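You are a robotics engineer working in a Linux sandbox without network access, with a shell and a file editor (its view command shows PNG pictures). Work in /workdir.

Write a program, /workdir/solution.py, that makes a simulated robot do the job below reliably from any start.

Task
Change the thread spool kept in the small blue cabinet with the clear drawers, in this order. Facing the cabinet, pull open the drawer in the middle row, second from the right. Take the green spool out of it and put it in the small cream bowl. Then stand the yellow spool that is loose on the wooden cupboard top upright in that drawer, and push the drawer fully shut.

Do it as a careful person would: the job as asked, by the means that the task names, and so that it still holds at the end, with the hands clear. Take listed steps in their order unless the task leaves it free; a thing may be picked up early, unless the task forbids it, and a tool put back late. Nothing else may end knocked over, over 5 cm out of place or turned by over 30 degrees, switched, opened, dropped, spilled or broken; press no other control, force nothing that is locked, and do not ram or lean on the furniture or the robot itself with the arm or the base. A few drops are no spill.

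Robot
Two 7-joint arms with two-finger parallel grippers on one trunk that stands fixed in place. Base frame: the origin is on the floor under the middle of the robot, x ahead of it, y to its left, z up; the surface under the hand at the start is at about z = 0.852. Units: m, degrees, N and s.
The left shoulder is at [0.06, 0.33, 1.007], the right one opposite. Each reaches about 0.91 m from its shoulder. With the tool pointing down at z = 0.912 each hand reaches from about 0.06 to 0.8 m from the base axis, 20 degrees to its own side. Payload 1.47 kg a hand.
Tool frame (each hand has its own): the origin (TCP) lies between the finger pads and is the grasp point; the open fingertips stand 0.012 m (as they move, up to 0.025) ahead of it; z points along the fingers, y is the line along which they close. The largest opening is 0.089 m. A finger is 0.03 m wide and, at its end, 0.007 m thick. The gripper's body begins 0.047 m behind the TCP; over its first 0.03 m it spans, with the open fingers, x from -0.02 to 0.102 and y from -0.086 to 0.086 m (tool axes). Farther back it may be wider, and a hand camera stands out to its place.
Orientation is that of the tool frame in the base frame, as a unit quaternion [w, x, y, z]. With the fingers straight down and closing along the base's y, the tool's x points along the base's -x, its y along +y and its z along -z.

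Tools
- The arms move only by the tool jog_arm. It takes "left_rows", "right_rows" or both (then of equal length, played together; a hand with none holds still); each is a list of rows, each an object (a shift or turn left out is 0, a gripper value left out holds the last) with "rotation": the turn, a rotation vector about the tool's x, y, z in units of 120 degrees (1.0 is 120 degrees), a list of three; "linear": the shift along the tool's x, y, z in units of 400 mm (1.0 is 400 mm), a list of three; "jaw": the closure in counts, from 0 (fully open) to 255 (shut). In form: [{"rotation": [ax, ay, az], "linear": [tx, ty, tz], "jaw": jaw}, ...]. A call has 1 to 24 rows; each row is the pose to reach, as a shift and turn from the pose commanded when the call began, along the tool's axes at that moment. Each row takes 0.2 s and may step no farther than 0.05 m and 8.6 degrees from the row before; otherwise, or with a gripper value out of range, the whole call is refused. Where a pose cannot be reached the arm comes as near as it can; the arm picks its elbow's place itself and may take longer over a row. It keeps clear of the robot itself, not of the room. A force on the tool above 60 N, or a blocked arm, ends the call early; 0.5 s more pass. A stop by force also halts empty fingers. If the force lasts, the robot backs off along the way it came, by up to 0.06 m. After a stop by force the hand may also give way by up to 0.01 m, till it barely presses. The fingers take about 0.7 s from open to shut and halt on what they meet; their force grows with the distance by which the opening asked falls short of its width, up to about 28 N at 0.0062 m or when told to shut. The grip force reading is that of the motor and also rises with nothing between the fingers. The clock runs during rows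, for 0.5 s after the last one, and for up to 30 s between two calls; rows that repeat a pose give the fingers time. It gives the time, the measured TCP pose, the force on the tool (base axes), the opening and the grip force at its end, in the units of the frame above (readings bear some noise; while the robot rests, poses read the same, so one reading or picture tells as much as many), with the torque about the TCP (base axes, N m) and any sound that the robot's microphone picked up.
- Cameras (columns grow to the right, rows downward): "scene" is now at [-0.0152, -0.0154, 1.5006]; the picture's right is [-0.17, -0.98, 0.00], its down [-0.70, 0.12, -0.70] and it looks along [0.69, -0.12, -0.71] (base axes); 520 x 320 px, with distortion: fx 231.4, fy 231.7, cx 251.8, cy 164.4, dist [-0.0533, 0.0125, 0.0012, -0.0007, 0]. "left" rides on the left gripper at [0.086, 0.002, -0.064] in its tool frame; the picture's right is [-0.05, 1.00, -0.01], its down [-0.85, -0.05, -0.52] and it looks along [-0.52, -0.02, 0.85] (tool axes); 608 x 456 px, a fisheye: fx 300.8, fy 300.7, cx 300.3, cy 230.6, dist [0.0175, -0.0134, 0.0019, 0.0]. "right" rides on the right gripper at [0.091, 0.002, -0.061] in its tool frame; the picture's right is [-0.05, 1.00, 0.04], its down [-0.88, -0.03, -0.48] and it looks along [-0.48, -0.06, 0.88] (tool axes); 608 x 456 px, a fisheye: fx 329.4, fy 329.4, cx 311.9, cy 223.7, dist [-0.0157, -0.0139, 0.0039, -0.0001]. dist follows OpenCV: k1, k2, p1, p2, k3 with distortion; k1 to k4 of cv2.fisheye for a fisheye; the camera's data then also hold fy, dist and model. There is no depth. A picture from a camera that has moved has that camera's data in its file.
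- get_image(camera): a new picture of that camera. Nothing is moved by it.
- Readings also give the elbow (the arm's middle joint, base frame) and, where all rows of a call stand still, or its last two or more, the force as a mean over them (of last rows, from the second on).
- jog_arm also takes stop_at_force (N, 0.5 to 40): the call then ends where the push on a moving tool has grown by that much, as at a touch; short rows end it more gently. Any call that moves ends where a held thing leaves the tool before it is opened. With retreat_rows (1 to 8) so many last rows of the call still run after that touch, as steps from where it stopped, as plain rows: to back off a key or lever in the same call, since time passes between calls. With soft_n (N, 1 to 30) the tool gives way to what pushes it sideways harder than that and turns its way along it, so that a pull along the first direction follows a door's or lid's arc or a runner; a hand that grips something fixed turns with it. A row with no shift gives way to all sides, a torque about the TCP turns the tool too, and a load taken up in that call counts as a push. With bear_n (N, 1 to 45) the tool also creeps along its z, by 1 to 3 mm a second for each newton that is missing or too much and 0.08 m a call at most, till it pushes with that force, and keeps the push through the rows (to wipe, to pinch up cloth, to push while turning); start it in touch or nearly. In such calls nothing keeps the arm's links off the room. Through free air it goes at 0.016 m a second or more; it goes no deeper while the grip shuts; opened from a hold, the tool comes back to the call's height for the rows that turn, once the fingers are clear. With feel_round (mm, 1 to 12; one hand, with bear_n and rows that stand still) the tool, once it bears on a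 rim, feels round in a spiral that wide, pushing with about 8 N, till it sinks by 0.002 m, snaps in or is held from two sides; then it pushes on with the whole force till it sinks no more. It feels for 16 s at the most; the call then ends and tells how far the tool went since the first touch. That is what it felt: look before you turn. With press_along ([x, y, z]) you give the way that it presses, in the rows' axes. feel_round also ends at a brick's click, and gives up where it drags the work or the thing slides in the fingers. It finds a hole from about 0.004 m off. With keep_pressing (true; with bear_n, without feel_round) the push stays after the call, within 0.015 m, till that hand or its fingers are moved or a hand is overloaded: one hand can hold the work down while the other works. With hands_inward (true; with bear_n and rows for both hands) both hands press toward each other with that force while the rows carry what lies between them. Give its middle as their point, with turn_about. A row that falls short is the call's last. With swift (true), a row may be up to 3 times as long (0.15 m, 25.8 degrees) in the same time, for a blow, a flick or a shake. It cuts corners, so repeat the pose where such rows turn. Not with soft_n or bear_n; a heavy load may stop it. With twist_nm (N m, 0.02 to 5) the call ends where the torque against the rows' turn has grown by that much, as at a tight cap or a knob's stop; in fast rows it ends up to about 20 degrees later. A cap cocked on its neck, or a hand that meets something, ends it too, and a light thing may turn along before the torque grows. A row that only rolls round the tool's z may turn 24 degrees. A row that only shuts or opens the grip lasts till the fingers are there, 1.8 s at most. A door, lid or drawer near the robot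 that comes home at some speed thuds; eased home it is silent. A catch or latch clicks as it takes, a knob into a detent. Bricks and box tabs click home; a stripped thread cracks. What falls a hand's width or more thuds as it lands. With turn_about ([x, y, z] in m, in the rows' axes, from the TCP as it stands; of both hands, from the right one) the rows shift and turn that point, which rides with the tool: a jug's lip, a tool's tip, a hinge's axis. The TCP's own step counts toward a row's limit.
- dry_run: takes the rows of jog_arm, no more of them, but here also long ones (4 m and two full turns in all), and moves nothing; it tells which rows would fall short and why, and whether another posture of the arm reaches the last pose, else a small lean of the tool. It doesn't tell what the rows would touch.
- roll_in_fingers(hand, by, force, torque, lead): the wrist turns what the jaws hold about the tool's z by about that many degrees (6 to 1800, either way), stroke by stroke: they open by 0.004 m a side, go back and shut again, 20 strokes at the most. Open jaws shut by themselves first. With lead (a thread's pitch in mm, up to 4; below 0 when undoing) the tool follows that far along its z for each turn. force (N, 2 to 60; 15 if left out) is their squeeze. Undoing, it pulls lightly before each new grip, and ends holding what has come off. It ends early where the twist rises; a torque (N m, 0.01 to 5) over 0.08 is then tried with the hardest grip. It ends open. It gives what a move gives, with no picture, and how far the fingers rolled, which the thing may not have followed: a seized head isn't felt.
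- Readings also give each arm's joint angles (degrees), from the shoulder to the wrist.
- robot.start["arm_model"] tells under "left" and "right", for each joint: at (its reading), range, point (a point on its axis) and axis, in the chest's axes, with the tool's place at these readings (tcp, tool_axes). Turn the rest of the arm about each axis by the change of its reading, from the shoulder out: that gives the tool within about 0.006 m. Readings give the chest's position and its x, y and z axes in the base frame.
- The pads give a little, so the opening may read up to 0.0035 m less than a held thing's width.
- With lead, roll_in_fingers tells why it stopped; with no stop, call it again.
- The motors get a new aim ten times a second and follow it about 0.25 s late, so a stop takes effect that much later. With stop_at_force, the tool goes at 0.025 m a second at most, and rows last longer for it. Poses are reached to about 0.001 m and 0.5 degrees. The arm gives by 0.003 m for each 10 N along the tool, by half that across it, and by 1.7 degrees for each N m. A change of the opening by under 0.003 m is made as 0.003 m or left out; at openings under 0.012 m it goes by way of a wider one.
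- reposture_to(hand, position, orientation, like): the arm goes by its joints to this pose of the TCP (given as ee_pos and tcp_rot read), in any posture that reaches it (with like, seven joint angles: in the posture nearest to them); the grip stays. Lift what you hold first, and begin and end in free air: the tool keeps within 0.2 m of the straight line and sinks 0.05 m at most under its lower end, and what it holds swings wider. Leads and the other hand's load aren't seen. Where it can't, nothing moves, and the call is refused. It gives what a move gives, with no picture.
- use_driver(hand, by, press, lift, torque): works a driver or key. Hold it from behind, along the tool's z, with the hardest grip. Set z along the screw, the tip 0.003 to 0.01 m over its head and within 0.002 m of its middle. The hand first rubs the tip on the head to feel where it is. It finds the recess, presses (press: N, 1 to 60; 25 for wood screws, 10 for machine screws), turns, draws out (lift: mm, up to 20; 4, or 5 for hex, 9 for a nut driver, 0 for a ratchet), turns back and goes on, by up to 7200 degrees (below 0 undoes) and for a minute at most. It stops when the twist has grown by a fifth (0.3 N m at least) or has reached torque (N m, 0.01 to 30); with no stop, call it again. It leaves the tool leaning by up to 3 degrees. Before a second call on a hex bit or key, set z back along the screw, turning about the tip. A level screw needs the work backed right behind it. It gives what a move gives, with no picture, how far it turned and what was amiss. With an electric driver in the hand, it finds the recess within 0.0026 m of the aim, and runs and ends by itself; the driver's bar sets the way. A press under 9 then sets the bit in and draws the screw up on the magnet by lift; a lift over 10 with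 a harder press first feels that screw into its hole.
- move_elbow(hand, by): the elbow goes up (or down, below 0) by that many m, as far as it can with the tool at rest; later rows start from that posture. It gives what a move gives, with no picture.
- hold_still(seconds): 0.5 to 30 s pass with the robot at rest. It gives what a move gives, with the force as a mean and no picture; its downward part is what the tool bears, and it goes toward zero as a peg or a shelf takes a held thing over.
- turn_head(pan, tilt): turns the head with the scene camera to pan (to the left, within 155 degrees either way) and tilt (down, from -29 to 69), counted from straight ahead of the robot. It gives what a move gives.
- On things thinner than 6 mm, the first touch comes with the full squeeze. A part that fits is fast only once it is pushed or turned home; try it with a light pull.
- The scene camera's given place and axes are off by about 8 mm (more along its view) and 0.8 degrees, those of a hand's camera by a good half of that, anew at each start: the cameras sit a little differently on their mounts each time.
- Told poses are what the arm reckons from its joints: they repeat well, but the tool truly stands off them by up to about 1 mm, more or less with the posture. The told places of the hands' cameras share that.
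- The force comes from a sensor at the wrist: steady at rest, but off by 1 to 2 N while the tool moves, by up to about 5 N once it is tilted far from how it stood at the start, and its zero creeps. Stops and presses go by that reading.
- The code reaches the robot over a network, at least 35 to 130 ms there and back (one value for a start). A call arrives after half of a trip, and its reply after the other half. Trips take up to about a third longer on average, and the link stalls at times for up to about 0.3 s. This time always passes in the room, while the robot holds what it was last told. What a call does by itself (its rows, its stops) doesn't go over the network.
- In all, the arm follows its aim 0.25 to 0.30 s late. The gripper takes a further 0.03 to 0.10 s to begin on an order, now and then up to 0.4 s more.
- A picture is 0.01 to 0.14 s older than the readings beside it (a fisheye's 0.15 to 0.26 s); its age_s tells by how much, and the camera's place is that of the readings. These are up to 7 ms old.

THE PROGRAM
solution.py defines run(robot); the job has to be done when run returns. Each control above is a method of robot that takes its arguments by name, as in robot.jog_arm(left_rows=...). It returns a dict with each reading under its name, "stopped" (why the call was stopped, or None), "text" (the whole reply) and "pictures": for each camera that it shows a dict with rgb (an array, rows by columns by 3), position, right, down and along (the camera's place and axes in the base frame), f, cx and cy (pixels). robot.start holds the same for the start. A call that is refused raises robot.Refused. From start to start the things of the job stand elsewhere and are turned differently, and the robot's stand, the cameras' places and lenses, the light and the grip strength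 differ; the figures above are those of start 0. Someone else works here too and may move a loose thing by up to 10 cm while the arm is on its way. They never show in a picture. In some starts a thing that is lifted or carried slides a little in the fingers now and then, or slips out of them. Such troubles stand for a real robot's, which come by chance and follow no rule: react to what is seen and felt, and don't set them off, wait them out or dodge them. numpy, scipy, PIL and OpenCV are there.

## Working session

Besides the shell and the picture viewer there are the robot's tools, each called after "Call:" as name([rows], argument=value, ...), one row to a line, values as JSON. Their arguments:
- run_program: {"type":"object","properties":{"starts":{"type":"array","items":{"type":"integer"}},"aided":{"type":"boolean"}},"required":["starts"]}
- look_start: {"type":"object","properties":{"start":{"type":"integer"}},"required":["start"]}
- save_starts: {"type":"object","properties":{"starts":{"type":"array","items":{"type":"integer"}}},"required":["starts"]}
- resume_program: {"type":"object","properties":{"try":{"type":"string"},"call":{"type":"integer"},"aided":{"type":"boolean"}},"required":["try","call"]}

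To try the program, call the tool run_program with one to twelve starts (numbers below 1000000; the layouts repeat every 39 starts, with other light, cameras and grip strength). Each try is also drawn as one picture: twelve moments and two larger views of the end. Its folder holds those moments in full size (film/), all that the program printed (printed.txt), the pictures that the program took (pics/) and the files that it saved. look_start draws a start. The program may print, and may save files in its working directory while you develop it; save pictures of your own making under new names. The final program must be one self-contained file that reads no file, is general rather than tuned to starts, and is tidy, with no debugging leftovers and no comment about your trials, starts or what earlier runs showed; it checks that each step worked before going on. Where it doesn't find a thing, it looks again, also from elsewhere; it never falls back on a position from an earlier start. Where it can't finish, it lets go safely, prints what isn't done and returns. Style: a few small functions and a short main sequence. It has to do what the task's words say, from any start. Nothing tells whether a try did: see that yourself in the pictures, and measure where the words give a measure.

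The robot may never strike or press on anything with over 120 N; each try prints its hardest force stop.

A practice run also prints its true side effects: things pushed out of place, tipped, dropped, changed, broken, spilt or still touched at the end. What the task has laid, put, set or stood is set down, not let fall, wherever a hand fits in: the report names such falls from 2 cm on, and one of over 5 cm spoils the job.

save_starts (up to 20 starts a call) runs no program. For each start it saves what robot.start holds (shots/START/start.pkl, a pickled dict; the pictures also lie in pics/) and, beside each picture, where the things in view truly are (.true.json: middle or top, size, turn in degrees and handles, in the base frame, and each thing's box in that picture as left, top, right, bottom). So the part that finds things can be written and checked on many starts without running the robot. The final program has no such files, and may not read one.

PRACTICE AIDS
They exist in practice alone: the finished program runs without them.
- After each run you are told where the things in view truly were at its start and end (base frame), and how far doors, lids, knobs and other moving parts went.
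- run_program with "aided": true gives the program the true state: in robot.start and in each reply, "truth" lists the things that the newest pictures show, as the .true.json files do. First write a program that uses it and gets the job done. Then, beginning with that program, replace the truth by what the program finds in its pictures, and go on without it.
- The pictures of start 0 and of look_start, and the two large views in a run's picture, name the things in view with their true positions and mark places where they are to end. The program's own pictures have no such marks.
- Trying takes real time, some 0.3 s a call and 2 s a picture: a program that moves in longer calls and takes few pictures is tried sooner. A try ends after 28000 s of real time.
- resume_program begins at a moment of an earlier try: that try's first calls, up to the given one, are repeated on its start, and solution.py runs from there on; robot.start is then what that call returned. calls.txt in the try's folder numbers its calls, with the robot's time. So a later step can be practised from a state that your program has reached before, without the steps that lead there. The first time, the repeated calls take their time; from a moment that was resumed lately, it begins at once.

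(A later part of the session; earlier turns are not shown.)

```bash
cd /workdir && cat dev/p2.py dev/p3.py
```

```text
def see_drawer(world, views):
    """How far the drawer stands out, from how much of the blue frame and of the wood it pales."""
    bars = np.outer([-1, 1], COLUMN / 2 + np.array([-0.002, 0, 0.002])).ravel()
    points = world.scale * np.vstack([grid([-WALL], bars, np.arange(0.004, RIM, 0.002)),
                                      grid([-WALL], np.arange(-0.15, 0.15, 0.003), [0.005, 0.072, 0.075]),
                                      grid(np.arange(0.01, 0.15, 0.004), np.arange(-0.15, 0.15, 0.03), [0])])
    guesses, marks = np.arange(0, TRAVEL * world.scale, 0.001), 0
    for view in views:
        passes = view.crossings(points, (-1, -INNER_HALF - WALL, FLOOR - WALL), (1, INNER_HALF + WALL, RIM))
        marks += (guesses[:, None] > passes[..., 0].min(0)) @ np.nan_to_num(view.colour("pale")(points))
    return guesses[marks.argmax()]


def free_top(world, margin, step=0.01):
    """Points on the cupboard top at least this far from the cabinet and from the edges."""
    (back, left, _), (front, right, _) = np.array(TOP) * world.scale + [[margin], [-margin]]
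    points = grid(np.arange(back, front, step), np.arange(left, right, step), [0])
    return points[(points[:, 0] > margin) | (points[:, 1] > RIGHT_END * world.scale + margin)]


def over_bowl(world, points, share=0.8):
    bowl = world.things["bowl"]
    return norm((points - bowl.place)[..., :2], axis=-1) < share * bowl.radius


def see_bowl(world, views):
    """The bowl, from its pale rim; None if it isn't seen."""
    turns = np.linspace(0, 2 * np.pi, 40, endpoint=False)
    circle = np.repeat(stack(np.cos(turns), np.sin(turns), 0), 2, 0)
    guess = stack(*free_top(world, 0.04).T[:2], 0.062, 0.046)
    for width, blur, keep in ((0.01, 2, 3), (0.004, 1, 1), (0.002, 0, 1)):
        readers = [view.colour("cream", blur) for view in views]

        def marks(guesses):
            x, y, radius, height = guesses.T
            points = stack(x, y, height)[:, None] + circle * (radius[:, None] + np.tile([-width, width], 40))[..., None]
            odd = ((radius - 0.062) / 0.06) ** 2 + (height / radius - 0.75) ** 2
            return np.array([contrast(read(points), 0.13) for read in readers]) - odd

        guess, _ = climb(lambda guesses: marks(guesses).mean(0), guess, width / 2, keep)
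    world.q = marks(guess[None]).max()
    x, y, radius, height = guess
    return Cylinder(pose((x, y, height / 2)), radius, height) if marks(guess[None]).max() > 1.1 else None


def see_others(world, views):
    """Whatever else stands on the top, as cylinders round the places that hide wood in all views."""
    def empty(points):
        return np.any([view.colour("wood")(points) > 0 for view in views], 0)

    points = free_top(world, 0.01, 0.005) + 0.045 * UP
    watched = np.any([np.isfinite(view.colour("wood")(points))
                      & np.isfinite(view.crossings(points, *TOP)[0, :, 0])
                      & np.isnan(view.crossings(points, *CABINET)[0, :, 0]) for view in views], 0)
    points, found = points[watched & ~over_bowl(world, points, 1.2) & ~empty(points)], []
    while len(points):
        near = cdist(points, points) < 0.033
        if near.sum(1).max() < 50:
            break
        middle, levels = points[near[near.sum(1).argmax()]].mean(0), np.arange(0.06, 0.26, 0.005)
        height = min(levels[empty(stack(*middle[:2], levels))], default=levels[-1])
        found.append(Cylinder(pose((*middle[:2], height / 2)), 0.042, height))
        points = points[norm(points - middle, axis=1) > 0.05]
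    return found


def thread_outline(poses, radius, height, eye, width):
    """Pairs (thread, not thread) round what an eye sees of the thread on each of these spools."""
    middle, axis = poses[:, :3, 3], poses[:, :3, 2]
    sight = unit(eye - middle)
    steep = (axis * sight).sum(1)
    axis = axis * np.where(steep < 0, -1, 1)[:, None]
    side = unit(np.cross(axis, sight))
    turns, half = np.radians(np.linspace(-50, 50, 5)), THREAD_SHARE * height / 2
    reach = width / np.sqrt(1.05 - steep ** 2)
    points = [stack(0, sign * (0.92 * radius + out * width), level * half)
              for sign in (-1, 1) for level in np.linspace(-0.8, 0.2, 5) for out in (-1, 1)]
    points += [stack(wide * radius * np.cos(turn), wide * radius * np.sin(turn), end * (half + out * reach) - shade)
               for end, wide, shade in ((1, 1, 0.002), (-1, 0.92, 0)) for turn in turns for out in (-1, 1)]
    return middle[:, None] + np.stack(points, 1) @ np.stack([np.cross(side, axis), side, axis], 1)


def fit_spool(views, colour, seeds, freedom):
    """The best spool from seeds of (x, y, lowest z, turn, tilt, radius, height), and its mark."""
    def spools(guesses):
        x, y, low, turn, tilt, radius, height = guesses.T
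        z = low + radius * abs(np.sin(np.radians(tilt))) + height / 2 * abs(np.cos(np.radians(tilt)))
        return pose(stack(x, y, z), stack(turn, tilt, 0)), radius, height

    guess, usual = seeds, seeds[0, 5:]
    for width, blur, keep in ((0.006, 1.5, 2), (0.003, 0.5, 1), (0.0015, 0, 1)):
        readers = [(view.colour(colour, blur), view.eye[:3, 3]) for view in views]

        def marks(guesses):
            odd = ((guesses[:, 5:] / usual - 1) ** 2).sum(1)
            return np.array([contrast(read(thread_outline(*spools(guesses), eye, width)))
                             for read, eye in readers]) - odd / 2

        guess, _ = climb(lambda guesses: marks(guesses).mean(0), guess, width * np.array(freedom), keep)
    return Cylinder(*(part[0] for part in spools(guess[None]))), marks(guess[None]).max()


def see_spool(world, views, colour):
    """The spool, standing or lying on the top, in the bowl or in the drawer; None if it isn't seen."""
    spots = free_top(world, 0, 0.008)
    spots[over_bowl(world, spots), 2] = BOWL_FLOOR * world.things["bowl"].height
    spots = np.vstack([spots, grid(np.arange(0, world.drawn - 0.01, 0.005), np.arange(-0.035, 0.036, 0.005),
                                   [FLOOR * world.scale])])
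    votes = sum(np.nan_to_num(view.colour(colour, 3)(spots + 0.017 * UP)) for view in views)
    spots = spots[np.argsort(-votes)[:200]]
    fits = [fit_spool(views, colour, np.vstack([stack(*spots.T, turn, tilt, *SPOOL_SIZE) for turn in turns]),
                      (0.7, 0.7, 0, 3000, 0, 0.2, 0.6))
            for tilt, turns in ((0, [0]), (90, range(0, 180, 30)))]
    spool, mark = max(fits, key=lambda fit: fit[1] + 0.05 * fit[0].upright)
    world.q = np.array([f[1] for f in fits])
    return spool if mark > 0.3 else None


def see(world, views, name):
    if views:
        return see_bowl(world, views) if name == "bowl" else see_spool(world, views, name)
    return None


# ---------------------------------------------------------------- planning

def solids(world):
    """The room as boxes (low corner, high corner) and rings (x, y, inner, outer, height)."""
    front, side = world.drawn / world.scale, INNER_HALF + WALL
    rear = front - INNER_LENGTH - WALL
    boxes = [((-9, -9, -9), (9, 9, 0)),
             ((-9, -9, 0), (BACK, 9, 9)),
             ((-9, -9, 0), (9, LEFT_END - WALL_GAP, 9)),
             ((BACK, LEFT_END, 0), (0, -side, ROOF)),
             ((BACK, side, 0), (0, RIGHT_END, ROOF)),
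             ((BACK, -side, 0), (0, side, FLOOR)),
             ((BACK, -side, RIM), (0, side, ROOF)),
             ((rear, -side, FLOOR - WALL), (front, side, FLOOR)),
             ((rear, -side, FLOOR), (front, -INNER_HALF, RIM)),
             ((rear, INNER_HALF, FLOOR), (front, side, RIM)),
             ((front - WALL, -side, FLOOR), (front, side, RIM))]
    for x, left, right, row in ((front, -TAB_HALF, TAB_HALF, 0),
                                (0, LEFT_END, TAB_HALF - COLUMN, 0), (0, COLUMN - TAB_HALF, RIGHT_END, 0),
                                (0, LEFT_END, RIGHT_END, -1), (0, LEFT_END, RIGHT_END, 1)):
        z = TAB_HEIGHT + row * ROW
        boxes.append(((x, left, z - 0.002), (x + TAB_DEPTH, min(right, COLUMN + TAB_HALF), z + 0.002)))
    rings = [(*other.place[:2], 0, other.radius, other.height) for other in world.others]
    for name, thing in world.things.items():
        if name == "bowl":
            rings += [(*thing.place[:2], inner * thing.radius, thing.radius + 0.003, level * thing.height)
                      for inner, level in ((0, BOWL_FLOOR), (0.5, 0.4), (0.68, 0.65), (0.84, 1.1))]
        else:
            rings.append((*thing.place[:2], 0, 0.025, thing.place[2] + 0.025))
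    return np.array(boxes) * world.scale, rings


def clearance(world, transforms, balls):
    """The least gap between the room and balls (x, y, z, radius) carried by each transform."""
    x, y, z = np.float32(np.moveaxis(moved(transforms, balls[..., :3]), -1, 0)).copy()
    boxes, rings = solids(world)
    least = np.full(x.shape, np.float32(9))

    def beyond(values, low, high):
        return (values - np.clip(values, float(low), float(high))) ** 2

    for low, high in boxes:
        least = np.minimum(least, sum(map(beyond, (x, y, z), low, high)))
    for cx, cy, inner, outer, height in rings:
        least = np.minimum(least, beyond(np.hypot(x - float(cx), y - float(cy)), inner, outer) + beyond(z, 0, height))
    return (np.sqrt(least) - balls[..., 3]).min(-1)


def balls_of(*groups):
    return np.vstack([stack(*np.atleast_2d(points).T, radius) for points, radius in groups])


class Arm:
    """One arm: its readings in the work frame, its shape, its kinematics and its plain moves."""

    def __init__(self, robot, name, state, world):
        self.robot, self.name, self.state, self.world = robot, name, state, world
        self.model = {key: np.array(value) for key, value in robot.start["arm_model"][name].items()}
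        self.mount = np.eye(4)  # correction of the camera's told pose, in tool axes
        self.told_eye = inv(self.tool) @ View(robot.start["pictures"][name], world).eye
        self.cast = np.zeros(2)  # the tints that its camera gives to grey
        self.load = None  # the spool in the hand, in tool axes

    @property
    def tool(self):
        result = pose(self.state[self.name + "_ee_pos"])
        result[:3, :3] = Rotation.from_quat(np.roll(self.state[self.name + "_tcp_rot"], -1)).as_matrix()
        return inv(self.world.frame) @ result

    @property
    def joints(self):
        return np.array(self.state[self.name + "_joint angles"])

    @property
    def opening(self):
        return self.state[self.name + "_opening"]

    def hand(self, opening, load=None):
        """Fingers, gripper, camera and a held spool as balls in tool axes."""
        links = [(0, 0.008, -0.045), (0, 0.017, -0.057), (0, 0.025, -0.062),
                 (0, 0.034, -0.065), (0, 0.042, -0.068), (0, 0.038, -0.078)]
        finger = balls_of((grid([-0.012, 0.012], [0.0035], np.linspace(-0.036, -0.003, 8)), 0.0035),
                          (grid([-0.006, 0, 0.006], [0.0035], [-0.003]), 0.0035),
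                          (grid([-0.005, 0.005], [0.0075], np.linspace(-0.04, -0.013, 5)), 0.005),
                          (grid([-0.005, 0.005], [0.008], [-0.05, -0.06]), 0.009),
                          (links, 0.007)) + (0, opening / 2, fingertip(opening), 0)
        camera = (self.mount @ self.told_eye @ (0, 0, -0.0125, 1))[:3]
        body = [(grid([-0.011, 0.011], np.linspace(-0.04, 0.04, 7), [-0.056, -0.07]), 0.011),
                (grid([0], [-0.018, 0.018], [-0.1, -0.125]), 0.032),
                (grid([0], [0], [-0.15, -0.18]), 0.042),
                (grid([-0.049], [-0.01, 0.01], np.linspace(-0.111, -0.082, 4)), 0.008),
                (np.linspace(camera, (0.033, 0, -0.115), 7), 0.007), (camera, 0.021)]
        if load:
            core = grid([0], [0], np.linspace(-1, 1, 3) * (load.height - load.radius) / 2)
            body.append((moved(load.pose, core), load.radius))
        return np.vstack([finger, finger * (1, -1, 1, 1), balls_of(*body)])

    def forward(self, joints):
        """Tool poses, and a point on and the direction of each joint's axis, for rows of angles."""
        model, points, axes = self.model, [], []
        link = np.tile(inv(self.world.frame) @ pose(self.state["chest position"]), (len(joints), 1, 1))
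        for point, axis, angles in zip(model["point"], unit(model["axis"]), (joints - model["at"]).T):
            points.append(moved(link, point[None])[:, 0])
            axes.append(link[:, :3, :3] @ axis)
            link[:, :3, :3] @= Rotation.from_rotvec(np.outer(np.radians(angles), axis)).as_matrix()
            link[:, :3, 3] = points[-1] - link[:, :3, :3] @ point
        tool = pose(model["tcp"])
        tool[:3, :3] = model["tool_axes"].T
        return link @ tool, np.stack(points, 1), np.stack(axes, 1)

    def solve(self, goals, joints=None):
        """Joint angles for tool poses, with the elbow up, and whether each pose is reached."""
        low, high = (self.model["range"] + (7, -7)).T
        low[3] = 22
        if joints is None:
            wrists = (self.world.frame @ goals @ (0, 0, -0.2, 1))[:, :3] - self.model["point"][0]
            joints = np.tile([0.0, 0, 0, 100, 0, 80, 0], (len(goals), 1))
            joints[:, 0] = np.degrees(np.arctan2(wrists[:, 1], wrists[:, 0])) * self.model["axis"][0, 2]
            tools, _, axes = self.forward(joints)
            now, wanted = tools[:, :3, 1], goals[:, :3, 1]
            joints[:, 6] = np.degrees(np.arctan2((np.cross(now, wanted) * axes[:, 6]).sum(1),
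                                                 (now * wanted).sum(1)))
        joints, busy = np.clip(joints, low, high), np.arange(len(goals))
        for _ in range(30):
            tools, points, axes = self.forward(joints[busy])
            turn = Rotation.from_matrix(goals[busy, :3, :3] @ tools[:, :3, :3].swapaxes(1, 2))
            error = np.hstack([goals[busy, :3, 3] - tools[:, :3, 3], 0.2 * turn.as_rotvec()])
            slopes = np.concatenate([np.cross(axes, tools[:, None, :3, 3] - points), 0.2 * axes], 2)
            ease = np.where((joints[busy] > low) & (joints[busy] < high), (1, 1, 0.1, 1, 1, 1, 1), 0.002)
            eased = slopes * ease[..., None]
            step = eased @ np.linalg.solve(slopes.swapaxes(1, 2) @ eased + 1e-5 * np.eye(6), error[..., None])
            step = np.degrees(step[..., 0])
            joints[busy] = np.clip(joints[busy] + step / np.maximum(1, abs(step).max(1)[:, None] / 15), low, high)
            busy = busy[norm(error, axis=1) > 3e-4]
            if not len(busy):
                break
        return joints, ~np.isin(np.arange(len(goals)), busy)

    def limbs(self, joints):
        """The arm from the elbow to the gripper as balls, for rows of angles."""
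        tools, points, axes = self.forward(joints)
        elbow, wrist, along = points[:, 3], points[:, 4], tools[:, :3, 2]
        forearm = axes[:, 4] * ((elbow - wrist) * axes[:, 4]).sum(1)[:, None]
        outward = -axes[:, 5] * self.model["axis"][0, 2]
        parts = [(elbow + side * axes[:, 3], 0.065) for side in (-0.06, 0.06)]
        parts += [(wrist + share * forearm, 0.06) for share in (0, 0.6, 0.8, 1)]
        parts += [(wrist + share * forearm + out * outward, 0.05) for share, out in ((0, 0.085), (0.2, 0.07), (0.4, 0.04))]
        parts += [(points[:, 6] + ahead * along, 0.05) for ahead in (-0.115, -0.06, 0)]
        return np.stack([stack(*middle.T, radius) for middle, radius in parts], 1)

    def move(self, control, **arguments):
        """Calls a control; tells whether it ran to its end, and notices a lost spool."""
        try:
            self.state.update(getattr(self.robot, control)(**arguments))
        except self.robot.Refused as refusal:
            raise Setback(refusal) from refusal
        if self.load and self.state["stopped"]:
            self.state.update(self.robot.hold_still(seconds=0.5), stopped=self.state["stopped"])
        if self.load and self.opening < self.load.radius:
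            self.load = None
        return not self.state["stopped"]

    def grip(self, opening):
        self.move("jog_arm", **{self.name + "_rows": [{"jaw": round(255 * (1 - opening / FULL_OPENING))}]})

    def glide(self, goal, step=0.02, **limits):
        """Moves the tool in a straight line; tells whether it got there without a stop."""
        change, load = inv(self.tool) @ goal, self.load
        shift, turn = change[:3, 3], np.degrees(Rotation.from_matrix(change[:3, :3]).as_rotvec())
        count = min(24, 1 + int(max(norm(shift) / step, norm(turn) / 6)))
        rows = [{"linear": (share * shift / 0.4).tolist(), "rotation": (share * turn / 120).tolist()}
                for share in np.arange(1, count + 1) / count]
        through = self.move("jog_arm", **{self.name + "_rows": rows}, **limits)
        return through if limits or self.load is load else self.glide(goal, step)

    def touch(self, goal, force, slack=0.012):
        """Moves toward a pose, slowly near it; tells whether it met something just there."""
        ahead = slack * unit(goal[:3, 3] - self.tool[:3, 3])
        return (self.glide(pose(-ahead) @ goal, stop_at_force=force + 3)
                and not self.glide(pose(ahead) @ goal, 0.0015, stop_at_force=force))

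    def swing(self, joints):
        """Moves by the joints, in stages short enough for the robot to accept."""
        count = 1 + int((abs(joints - self.joints) / (45, 60, 60, 70, 60, 60, 120)).max())
        stages = np.linspace(self.joints, joints, count + 1)[1:]
        for stage, tool in zip(stages, self.world.frame @ self.forward(stages)[0]):
            turn = np.roll(Rotation.from_matrix(tool[:3, :3]).as_quat(), 1)
            if not self.move("reposture_to", hand=self.name, position=tool[:3, 3].tolist(),
                             orientation=turn.tolist(), like=stage.tolist()):
                raise Setback(self.state["stopped"])

    def travel(self, joints):
        """Goes to a posture by the lowest of a few arched ways that keeps clear of the room."""
        ways, gaps = [], []
        for first, last in sorted(itertools.product((0, 5, 12, 25), repeat=2), key=sum):
            lifted = [end - lift * np.eye(7)[1] for end, lift in ((self.joints, first), (joints, last)) if lift]
            ways.append([*lifted, joints])
            passed = np.vstack([np.linspace(a, b, 40) for a, b in zip([self.joints, *lifted], ways[-1])])
            gaps.append(min(clearance(self.world, self.forward(passed)[0], self.hand(self.opening, self.load)).min(),
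                            clearance(self.world, np.eye(4), self.limbs(passed)).min(), 0.02))
        for stage in ways[np.argmax(np.array(gaps) > max(gaps) - 0.004)]:
            self.swing(stage)

    def look(self):
        self.move("hold_still", seconds=0.5)
        self.state.update(self.robot.get_image(camera=self.name))
        return View(self.state["pictures"][self.name], self.world, self)
```

```bash
cd /workdir && cat dev/p4.py dev/p5.py
```

```text
def rate(world, arm, paths, opening, merits=0.0, room=AMPLE_GAP):
    """Ways for paths of tool poses, marked by their gaps to the room and by the arm's posture."""
    gaps, hand = np.full(len(paths), np.minimum(room, AMPLE_GAP)), arm.hand(opening)
    keys = paths.swapaxes(0, 1)
    between = [stage for a, b in zip(keys, keys[1:]) for stage in np.linspace(a, b, 4)[1:]]
    for stage in [keys[0], *between][::-1]:
        free = gaps > LEAST_GAP
        gaps[free] = np.minimum(gaps[free], clearance(world, stage[free], hand))
    resting = np.vstack([arm.partner.limbs(REST[None])[0],
                         [*arm.partner.forward(REST[None])[0][0, :3] @ (0.02, 0, -0.06, 1), 0.1]])
    joints = np.zeros((len(keys), len(paths), 7))
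    for index, stage in enumerate(keys):
        free = gaps > LEAST_GAP
        if free.any():
            joints[index, free], reached = arm.solve(stage[free], joints[index - 1, free] if index else None)
            limbs = arm.limbs(joints[index, free])
            apart = norm(limbs[:, :, None, :3] - resting[:, :3], axis=-1) - limbs[:, :, None, 3] - resting[:, 3]
            room = np.minimum(clearance(world, np.eye(4), limbs) - 0.005, apart.min((1, 2)) - 0.04)
            gaps[free] = np.where(reached, np.minimum(gaps[free], room), 0)
    strain = (np.maximum(0, 50 - joints[..., 3]) + np.maximum(0, 25 - joints[..., 5])
              + np.maximum(0, abs(joints[..., 6]) - 160) + abs(joints[..., 2])).mean(0) / 100
    effort = abs(joints[0] - arm.joints) @ (1, 1, 1, 1, 1, 1, 0.3) / 2000
    marks = np.where(gaps > LEAST_GAP, np.log(np.maximum(gaps, LEAST_GAP)) - strain - effort + merits, -np.inf)
    return [Way(arm, *each) for each in zip(paths, joints[0], gaps, marks)]


def best(ways):
    return max((way for way in ways if way.mark > -np.inf), key=lambda way: way.mark, default=None)


def approach(ends, lifts):
    """Paths that come down from a safe height and go the last stretch to their ends against lifts."""
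    near = pose(0.06 * lifts) @ ends
    high = pose(np.maximum(0, SAFE_HEIGHT - near[:, 2, 3:]) * UP) @ near
    return np.stack([high, near, ends], 1)


def holds_of(spool):
    """Poses of the tool on a spool, in its axes, and how safely each holds it."""
    pitches = np.arange(0, 61, 10) if spool.upright else np.arange(-140, -29, 10)
    pitch, aside, depth = grid(pitches, [-0.008, 0, 0.008], [0.005, 0.009, 0.013]).T
    contacts = pose(stack(0, 0, spool.upright * (spool.height / 2 - depth)), stack(0, pitch, 180))
    merits = 100 * depth - 40 * abs(aside) - abs(pitch - (15 if spool.upright else -90)) / 100
    return contacts @ pose(stack(aside, 0, depth - fingertip(2 * spool.radius))), merits


def reaches(world, arm, spool, holds, frames, merits=0.0):
    """For each hold, the best way to the spool where it rests in any of these frames."""
    ends = np.repeat((frames @ holds[:, None]).reshape(-1, 4, 4), 2, 0)
    lifts = -ends[:, :3, 2]
    lifts[::2] = UP
    foot = balls_of((frames[0, :3, 3] - 0.008 * UP, spool.radius - 0.003))
    room = np.min([clearance(world, pose(length * lifts), foot) for length in (0.02, 0.033, 0.046, 0.06)], 0)
    merits = np.resize(np.add.outer(np.full(len(frames), merits), (0.2, 0)), len(ends))
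    ways = rate(world, arm, approach(ends, lifts), 2 * (spool.radius + LEAST_GAP), merits,
                room * (ends[:, 2, 2] < -0.3))
    return [best(some) for some in np.reshape(ways, (len(holds), -1))]


def ways_to_put(world, arm, spool, holds, spot):
    """For each hold, the best way to stand the spool on a spot; outside the drawer it may lie."""
    turn, tilt = grid(np.arange(0, 360, 15), (0, 180) if in_drawer(world, spot) else (0, 180, 90)).T
    middles = spot + np.outer(np.where(tilt == 90, spool.radius, spool.height / 2), UP)
    return reaches(world, arm, spool, holds, pose(middles, stack(turn, tilt, 0)), -3.0 * (tilt == 90))


def way_to_take(world, arms, colour, spot):
    """The best way to a spool with a hold in which it can also be put on a spot."""
    world = replace(world, things=dict(world.things))
    spool, ways = world.things.pop(colour), []
    holds, merits = holds_of(spool)
    frames = pose(spool.place, grid(np.arange(0, 360, 15 if spool.upright else 180), [0], [0]))
    if not spool.upright:
        frames[:, :3, :3] @= spool.pose[:3, :3]
    for arm in arms:
        takes = reaches(world, arm, spool, holds, frames)
        some = [index for index, take in enumerate(takes) if take]
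        puts = ways_to_put(world, arm, spool, holds[some], spot) if some else []
        ways += [replace(takes[index], mark=takes[index].mark + put.mark + merits[index])
                 for index, put in zip(some, puts) if put]
    return best(ways)


def in_drawer(world, place):
    return place[2] > (FLOOR - WALL) * world.scale


def spots_for(world, colour):
    """Where a spool belongs, and a free spot within easy reach where it can be taken anew."""
    bowl, points = world.things["bowl"], free_top(world, 0.05)
    room = clearance(replace(world, drawn=TRAVEL * world.scale), pose(points), balls_of((0.09 * UP, 0)))
    handy = room - 0.1 * norm(moved(world.frame, points)[:, :2] - (0.48, 0), axis=1)
    if colour == "green":
        return np.array([*bowl.place[:2], BOWL_FLOOR * bowl.height]), points[handy.argmax()]
    return np.array([world.drawn - 0.4 * TRAVEL * world.scale, 0, FLOOR * world.scale]), points[handy.argmax()]


# ---------------------------------------------------------------- looking round

def go(arm, joints):
    """Takes an arm to a posture, after the other one has made room."""
    if abs(arm.partner.joints - REST).max() > 15:
        arm.partner.travel(REST)
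    arm.travel(joints)


def peer(world, arms, target, distance=0.2, lean=15):
    """A picture of a place from about this distance, with the tool leaning about that much."""
    turn, pitch, farther = grid(np.arange(-60, 61, 15), np.arange(-15, 46, 10), [0, 0.05, 0.1, 0.2]).T
    merits, ways = -(abs(turn) + 2 * abs(pitch - lean)) / 100 - 5 * farther, []
    for arm in arms:
        eyes = arm.told_eye[:3, 3] + np.outer(distance + farther, unit(np.array([-0.4, 0, 1])))
        tools = pose(target, stack(turn, pitch, 180)) @ pose(-eyes)
        room = np.minimum(clearance(world, tools, arm.hand(arm.opening, arm.load)) - 0.01, tools[:, 2, 3] - 0.13)
        ways += rate(world, arm, tools[:, None], arm.opening, merits, room)
    way = best(ways)
    if not way:
        return []
    go(way.arm, way.joints)
    return [way.arm.look()]


def locate(world, arms, name):
    """Finds a thing from close by, where it was last or else anywhere on the top."""
    aims = [(aim, 0.33) for aim in np.array(LOOKOUTS) * world.scale]
    if name in world.things:
        aims = [(world.things[name].place, distance) for distance in (0.2, 0.33)] + aims
    for aim, distance in aims:
        thing = see(world, peer(world, arms, aim, distance), name)
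        if thing and (distance > 0.2 or norm(thing.place - aim) > 0.04):
            world.things[name] = thing
            thing = see(world, peer(world, arms, thing.place), name)
        if thing:
            world.things[name] = thing
            return thing
    return None


def survey(robot, world, arms):
    """Calibrates the hand cameras, and finds the cabinet and what stands round it."""
    views = [View(robot.start["pictures"]["scene"], world)]
    for arm in arms:
        first = View(robot.start["pictures"][arm.name], world, arm)
        arm.swing(REST)
        views += [first, arm.look()]
        calibrate(arm, views[-2:])
    views.append(View(robot.get_image(camera="scene")["pictures"]["scene"], world))
    spot_cabinet(world, views)
    world.others = [Cylinder(pose((0, 0.3, 0)), 0.6, 0.22)]
    for arm in arms[::-1]:
        for aim, distance, lean in (((0.06, 0.38, 0), 0.42, -5), ((0.04, -0.04, 0.05), 0.42, -5), ((0, 0, 0.115), 0.25, 15)):
            views += peer(world, [arm], np.array(aim) * world.scale, distance, lean)
        fit_cabinet(world, [view for view in views if view.arm is arm])
    views = [view for view in views if view.arm]
    world.things["bowl"] = see_bowl(world, views) or locate(world, arms, "bowl")
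    world.others = see_others(world, views)
    world.things["green"] = Cylinder(pose((0.06, 0, 0.1)), *SPOOL_SIZE)
    yellow = see_spool(world, views, "yellow")
    if yellow:
        world.things["yellow"] = yellow
    del world.things["green"]


# ---------------------------------------------------------------- working

@contextmanager
def visit(world, way, opening=None):
    """Takes a hand in along a way until close by the work, and out again whatever happens."""
    if not way:
        raise Setback("no arm has room to get there")
    arm, drawn = way.arm, world.drawn
    if opening is not None:
        arm.grip(opening)
    go(arm, way.joints)
    try:
        if not arm.glide(way.poses[1], stop_at_force=10):
            raise Setback("something is in the way")
        yield arm, way.poses[2]
    finally:
        for stage in way.poses[1::-1]:
            arm.glide(pose((world.drawn - drawn, 0, 0)) @ stage, 0.012)


def slide_drawer(world, arms, goal):
    """Pulls the drawer to its stop by the tab, or pushes its front with the fingers beside the tab."""
    width, pull = 2 * TAB_HALF * world.scale, goal > AJAR
    if pull:
        world.drawn = see_drawer(world, peer(world, arms, (0.02, 0, TAB_HEIGHT * world.scale), 0.22))
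    turns, corner = grid([0], np.arange(20, 66, 5), [180]), pose((0.015, 0, -fingertip(width + 0.012)))
    starts, ends = (pose((x, 0, TAB_HEIGHT * world.scale - 0.002), turns) @ corner
                    for x in (world.drawn + 0.007, goal + 0.007 * pull))
    paths = np.hstack([approach(starts, -starts[:, :3, 2]), approach(ends, -ends[:, :3, 2])[:, ::-1]])
    way = best(way for arm in arms for way in rate(replace(world, drawn=0), arm, paths, width + 0.012,
                                                   -abs(turns[:, 1] - 35) / 50))
    with visit(world, way, width + 0.012) as (arm, start):
        if not arm.glide(start, stop_at_force=6):
            raise Setback("the fingers did not get round the tab")
        if pull:
            arm.grip(width - 0.012)
        home = arm.touch(way.poses[3], 10) if goal != AJAR else arm.glide(way.poses[3], stop_at_force=10)
        home = home and arm.opening > width - 0.007
        world.drawn = goal if home else world.drawn + (arm.tool - start)[0, 3]
        if pull:
            arm.grip(width + 0.012)
    if not home:
        raise Setback("the drawer did not go all the way")


def nudge(world, arms, colour):
    """Drags a spool away from the drawer's wall with the shut fingertips on its top."""
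    spool = world.things.pop(colour)
    x, y, z = spool.place
    top = (np.clip(0.031, x, x + 0.007), y - 0.002 * np.sign(y), 2 * z - FLOOR * world.scale)
    turns = grid([0], np.arange(10, 51, 5), [180])
    ends = pose(top, turns) @ pose((-0.015, 0, -fingertip(0)))
    paths = np.concatenate([approach(ends, -ends[:, :3, 2]), (pose((0, -y, 0)) @ ends)[:, None]], 1)
    way = best(way for arm in arms for way in rate(world, arm, paths, 0, -abs(turns[:, 1] - 25) / 50))
    with visit(world, way, 0.002) as (arm, end):
        if not arm.touch(end, 2):
            raise Setback("the spool's top was not felt")
        arm.glide(pose((0, -y, -0.0007)) @ arm.tool, 0.002, stop_at_force=10)


def take(world, way, colour):
    spool = world.things[colour]
    with visit(world, way, 2 * (spool.radius + LEAST_GAP) + way.gap) as (arm, end):
        seen = see(world, [arm.look()], colour)
        if not seen or norm(seen.place - spool.place) > 0.015:
            raise Setback(f"the {colour} spool is no longer where it was")
        if not arm.glide(end, stop_at_force=5):
            raise Setback(f"the fingers did not get round the {colour} spool")
        arm.load = replace(spool, pose=inv(arm.tool) @ spool.pose)
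        arm.grip(0)
    if not arm.load:
        raise Setback(f"the {colour} spool did not come along")
    del world.things[colour]


def put(world, arm, colour):
    """Sets the held spool down where it belongs or, if it can't get there, on a free spot."""
    ways = (ways_to_put(world, arm, arm.load, inv(arm.load.pose)[None], spot)[0] for spot in spots_for(world, colour))
    way = next(filter(None, ways), None)
    with visit(world, way) as (_, end):
        view, bowl = arm.look(), world.things["bowl"]
        if over_bowl(world, end[:3, 3]) and not in_drawer(world, end[:3, 3]):
            seen = see(world, [view], "bowl")
            if not seen or norm(seen.place - bowl.place) > 0.015:
                raise Setback("the bowl is no longer where it was")
        if not arm.touch(end, 3, 0.016) or not arm.load:
            raise Setback(f"the {colour} spool did not come to rest")
        spool, arm.load = arm.load, None
        world.things[colour] = replace(spool, pose=arm.tool @ spool.pose)
        arm.grip(2 * (spool.radius + LEAST_GAP) + way.gap)


def stow(world, arms, colour):
    """Looks whether a spool is where it belongs; if not, makes one move toward that."""
    holder = next((arm for arm in arms if arm.load), None)
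    if colour == "green" and not locate(world, [holder] if holder else arms, "bowl"):
        raise Setback("the bowl is not to be seen")
    if holder:
        return put(world, holder, colour)
    spool, wide = locate(world, arms, colour), TRAVEL * world.scale
    settings = sorted((wide, AJAR), key=lambda drawn: abs(drawn - world.drawn))
    if not spool:
        slide_drawer(world, arms, settings[1])
        raise Setback(f"the {colour} spool is not to be seen")
    inside = in_drawer(world, spool.place)
    if (inside and spool.upright) if colour == "yellow" else (not inside and over_bowl(world, spool.place)):
        return True
    for choice, drawn in itertools.product((0, 1), [wide] if inside else settings):
        then = replace(world, drawn=drawn)
        way = way_to_take(then, arms, colour, spots_for(then, colour)[choice])
        if way and drawn != world.drawn:
            return slide_drawer(world, arms, drawn)
        if way:
            take(world, way, colour)
            return put(world, way.arm, colour)
    if not inside:
        raise Setback(f"no hand has room to take the {colour} spool")
    return nudge(world, arms, colour)


def open_drawer(world, arms):
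    slide_drawer(world, arms, TRAVEL * world.scale)
    return True


def shut_drawer(world, arms):
    slide_drawer(world, arms, 0)
    world.drawn = see_drawer(world, peer(world, arms, (0.02, 0, TAB_HEIGHT * world.scale), 0.22))
    return world.drawn < 0.008


def persist(step, *arguments, tries=3):
    """Repeats a step until it reports that it is done."""
    for _ in range(tries):
        try:
            if step(*arguments):
                return True
        except Setback as setback:
            print(f"Trying again: {setback}")
    return False


def wake(robot):
    world, state = World(), dict(robot.start)
    left, right = arms = [Arm(robot, name, state, world) for name in ("left", "right")]
    left.partner, right.partner = right, left
    return world, arms


def run(robot):
    world, arms = wake(robot)
    survey(robot, world, arms)
    ok = (persist(open_drawer, world, arms) and persist(stow, world, arms, "green", tries=6)
          and persist(stow, world, arms, "yellow", tries=6) and persist(shut_drawer, world, arms))
    print("DONE" if ok else "FAILED")
```

```bash
cd /workdir && cat dev/hook.py dev/off.py dev/plan.py; cat /tmp/t4.py; ls runs | tail -30; ls shots | wc -l
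```

```text
import pickle as _pk, time as _tm
np.set_printoptions(precision=1,suppress=True,linewidth=200)
_G={}
def _log(*a): print(*a,file=SPY.log,flush=True)
def _true(name):
    return [dict(t,at=(inv(_G['w'].frame)@[*t['centre'],1])[:3]) for t in SPY.st.get('truth') or [] if t['name']==name]
def _near(name,p):
    return min(_true(name),key=lambda t:norm(t['at']-p),default=None)
def _ang(T): return np.round(Rotation.from_matrix(T[:3,:3]).as_euler('ZYX',degrees=True)[:2]).astype(int)
class _Spy:
    def __init__(s,robot): s._r=robot; s.start=robot.start; s.Refused=robot.Refused; s.n=0; s.c=0; s.st=dict(robot.start); s.log=open('log.txt','w'); _pk.dump(dict(robot.start),open('start.pkl','wb'))
    def __getattr__(s,name):
        def f(**k):
            s.c+=1
            try: o=getattr(s._r,name)(**k)
            except s._r.Refused as e:
                _log(s.c,name,'REFUSED',e); raise
            s.st.update(o); w=_G['w']
            if name=='get_image':
                _pk.dump({'pic':o['pictures'][k['camera']],'cam':k['camera'],'st':{a:v for a,v in s.st.items() if a!='pictures'},'w':dict(frame=w.frame,scale=w.scale,drawn=w.drawn,things={n:vars(t) for n,t in w.things.items() if t},others=[vars(t) for t in w.others]),'arms':{a.name:dict(mount=a.mount,cast=a.cast,load=a.load and vars(a.load)) for a in _G['arms']}},open(f"snap{s.n:02d}_{k['camera']}.pkl",'wb')); _log(s.c,'SNAP',s.n,k['camera']); s.n+=1
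            elif name!='hold_still':
                h=k.get('hand') or ('left' if 'left_rows' in k else 'right'); rows=k.get(h+'_rows',[{}]); a=_G['arms'][h=='right']
                T=pose(o[h+'_ee_pos']); T[:3,:3]=Rotation.from_quat(np.roll(o[h+'_tcp_rot'],-1)).as_matrix(); T=inv(w.frame)@T; x=''
                if a.load:
                    p=(T@a.load.pose)[:3,3]; t=_near('thread spool',p)
                    if t: x='load %s tilt %s'%((t['at']-p)*1000,t['tilt'])
                _log(s.c,o['clock'],name[:3],h[0],k.get('stop_at_force',''),'j%d'%rows[-1]['jaw'] if 'jaw' in rows[-1] else '',T[:3,3]*1000,_ang(T),'F',w.frame[:3,:3].T@o[h+'_wrist_force'],'op %.1f'%(1000*o[h+'_opening']),'dq %d'%abs(np.subtract(k['like'],o[h+'_joint angles'])).max() if 'like' in k else 'q%s'%np.int32(o[h+'_joint angles']),x,('STOP '+o['stopped'][:70]) if o['stopped'] else '',[v for a,v in o.items() if 'sound' in a or 'heard' in a] or '')
            return o
        return f
def _wrap(name,after):
    f=globals().get(name)
    def g(*a,**k):
        r=f(*a,**k); after(r,*a); return r
    if f: globals()[name]=g
def _seen(r,w,views,name='bowl'):
    t=r and _near('small bowl' if name=='bowl' else 'thread spool',r.place)
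    _log('# see',name,len(views),'q',np.int32(np.array(getattr(w,'q',0))*100),r and (np.r_[r.place,r.radius,r.height]*1000),r and r.upright,*(['err',np.r_[r.place-t['at'],r.radius-t['size'][0]/2,r.height-t['size'][2]]*1000,t['tilt']] if t else []))
def _cab(r,w,views):
    t=_near('middle third trimmings cabinet drawer',0)
    _log('# cab',r and round(float(r),2),round(w.scale,3),*(['err',(np.array([.009*w.scale+t['now'],0,TAB_HEIGHT*w.scale])-(inv(w.frame)@[*t['handles'][0],1])[:3])*1000] if t else []))
_wrap('wake',lambda r,*a:_G.update(w=r[0],arms=r[1]))
_wrap('see_spool',_seen); _wrap('see_bowl',_seen); _wrap('fit_cabinet',_cab); _wrap('spot_cabinet',_cab)
_wrap('see_drawer',lambda r,*a:_log('# drawer %.1f'%(r*1000),[t['now']*1000 for t in _true('middle third trimmings cabinet drawer')]))
_wrap('see_others',lambda r,*a:_log('# others',*[np.r_[o.place[:2],o.radius,o.height]*1000 for o in r]))
_wrap('see_load',lambda r,*a:_log('# load',r and (r.place*1000,_ang(r.pose))))
_wrap('visit',lambda r,w,way,*a:_log('# way',way and (way.arm.name,_ang(way.poses[2]),'gap %.1f mark %.1f'%(way.gap*1000,way.mark))))
_print=print
def print(*a,**k):
    _print(*a,**k)
    if 'file' not in k: _print('#!',*a,file=SPY.log,flush=True)
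_run=run
def run(robot):
    global SPY
    SPY=_Spy(robot); t=_tm.process_time()
    try: _run(SPY)
    finally: print('cpu',round(_tm.process_time()-t),'calls',SPY.c); SPY.log.close()
import sys,pickle,time,json,glob; sys.path.insert(0,'/workdir/dev')
from vis0 import true_cab,cab_from,load,save,truth
for _p in '12': exec(compile(open(f'/workdir/dev/p{_p}.py').read(),f'/workdir/dev/p{_p}.py','exec'))
class FakeArm:
    def __init__(s,world,name): s.world=world; s.name=name; s.mount=np.eye(4)
    def at(s,st):
        q=st[s.name+'_tcp_rot']; T=pose(st[s.name+'_ee_pos']); T[:3,:3]=Rotation.from_quat([*q[1:],q[0]]).as_matrix()
        s.tool=inv(s.world.frame)@T; s.opening=st[s.name+'_opening']; return s
def cab_err(w,x):
    E=inv(pose(x[:3],(np.degrees(x[3]),0,0)))@w.frame
    return np.r_[(moved(E,np.array([[0,0,0.115*w.scale]]))[0]-[0,0,0.115*x[4]])*1000,np.degrees(E[1,0]),(w.scale/x[4]-1)*100]
import re,os
np.set_printoptions(precision=3,suppress=True,linewidth=200)
def true_world(s):
    x=true_cab(s); w=World(); w.frame=pose(x[:3],(np.degrees(x[3]),0,0)); w.scale=x[4]; return w
def run_views(d,cal=True):
    s=int(d.rstrip('/').split('start')[-1]); w=true_world(s)
    arms={n:FakeArm(w,n) for n in('left','right')}; V=[]
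    for f in sorted(glob.glob(d+'/snap*.pkl')):
        p=pickle.load(open(f,'rb')); a=arms[p['cam']].at(p['st']) if p['cam'] in arms else None
        v=View(p['pic'],w,a); v.st=p['st']; v.name=f[5:].replace('.pkl','').replace('start','s').replace('snap',''); V.append(v)
    for a in arms.values():
        vs=[v for v in V if v.arm is a and v.opening>0.08][:3]
        if vs and cal: calibrate(a,vs)
        if vs: a.cast=np.nanmedian([[v.reader(t)(drawer_outlines(0.012)[1::2]*w.scale) for t in v.tints] for v in vs],(0,2))
    for v in V:
        if v.arm: v.hidden[:]=0; v.hide_fingers()
    return s,w,V
def things(v,name):
    return [dict(t,at=(inv(v.world.frame)@[*t['centre'],1])[:3]) for t in v.st.get('truth',[]) if t['name']==name]
def zoom(v,P,half=None,size=380,marks=()):
    u=stack(*v.pixels(P)); c=(u.max(0)+u.min(0))/2; half=half or 0.8*np.ptp(u,axis=0).max(); g=size/2/half
    M=np.array([[g,0,size/2-g*c[0]],[0,g,size/2-g*c[1]]])
    im=cv2.warpAffine(np.ascontiguousarray(v.picture['rgb']),M,(size,size),flags=cv2.INTER_CUBIC)
    for Q,col in((P,(255,0,0)),*marks):
        for p in stack(*v.pixels(Q))@M[:,:2].T+M[:,2]: cv2.circle(im,tuple(np.int32(np.round(p))),1,col,-1)
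    return im
def cyl(T,r,h,share=.77):
    a=np.linspace(0,6.283,24,endpoint=False)
    return moved(T,np.vstack([stack(r*np.cos(a),r*np.sin(a),z) for z in(-h/2,h/2)]))
def sheet(ims,cols,out='/tmp/m.png'):
    ims=ims+[0*ims[0]]*(-len(ims)%cols)
    cv2.imwrite(out,np.vstack([np.hstack(ims[i:i+cols]) for i in range(0,len(ims),cols)])[...,::-1])
exec(open('/workdir/dev/off.py').read())
for _p in '345': exec(compile(open(f'/workdir/dev/p{_p}.py').read(),f'/workdir/dev/p{_p}.py','exec'))
class Stub:
    def __init__(s,n): s.start=pickle.load(open(f'/workdir/shots/{n}/start.pkl','rb'))
def setup(s):
    w,arms=wake(Stub(s)); t=true_world(s); w.frame,w.scale=t.frame,t.scale; k=w.scale; T=truth(s)
    for a in arms: a.state[a.name+'_joint angles']=REST
    now=[t for t in T if t['name']=='middle third trimmings cabinet drawer'][0]['now']; w.drawn=TRAVEL*k
    w.others=[Cylinder(pose((-0.04*k,0.54*k,0)),.042,.255)]
    for t in T:
        if 'centre' not in t: continue
        p=(inv(w.frame)@[*t['centre'],1])[:3]
        if t['name']=='drying timer': w.others.append(Cylinder(pose(p),.042,.08))
        if t['name']=='small bowl': w.things['bowl']=Cylinder(pose(p),t['size'][0]/2,t['size'][2])
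        if t['name']=='thread spool':
            if p[2]>.05 and abs(p[1])<.05 and p[2]<.13: w.things['green']=Cylinder(pose(p+[w.drawn-now,0,0]),t['size'][0]/2,t['size'][2])
            elif p[2]<.05 and (p[0]>0 or p[1]>.169*k): w.things['yellow']=Cylinder(pose(p),t['size'][0]/2,t['size'][2])
    return w,arms,now
def say(way):
    if not way: return 'NONE'
    e=way.poses[2]; a=Rotation.from_matrix(e[:3,:3]).as_euler('ZYX',degrees=True)
    return '%s y%d p%d %s gap%.1f m%.1f'%(way.arm.name[0],round(a[0]),round(a[1]),'up' if norm((way.poses[1]-e)[:2,3])<1e-4 else 'ax',way.gap*1000,way.mark)
exec(open('/workdir/dev/plan.py').read())
for s in map(int,sys.argv[1:]):
    w,arms,now=setup(s); o=[s]; t0=time.time()
    for c in('green','yellow'):
        if c not in w.things: o+=['| no',c]; continue
        sp=w.things[c]
        for i in (0,1):
            spot=spots_for(w,c)[i]; way=way_to_take(w,arms,c,spot)
            if way: break
        o+=['|',c[0],'RELAY'*i,say(way)]
        w.things.pop(c)
        if way:
            h=inv(sp.pose)@way.poses[2]; tip=(h@[0,0,fingertip(2*sp.radius),1])
            o+=['d%.0f'%((sp.height/2-tip[2])*1000),'>',say(ways_to_put(w,way.arm,sp,h[None],spot)[0])]
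    print(*o,'%.0fs'%(time.time()-t0),flush=True)
003_start0
004_start35
005_start35
006_start35
007_start32
007_start8
008_start0
008_start14
009_start1
009_start16
009_start2
009_start33
009_start35
010_start1
011_start1
012_start1
39
```

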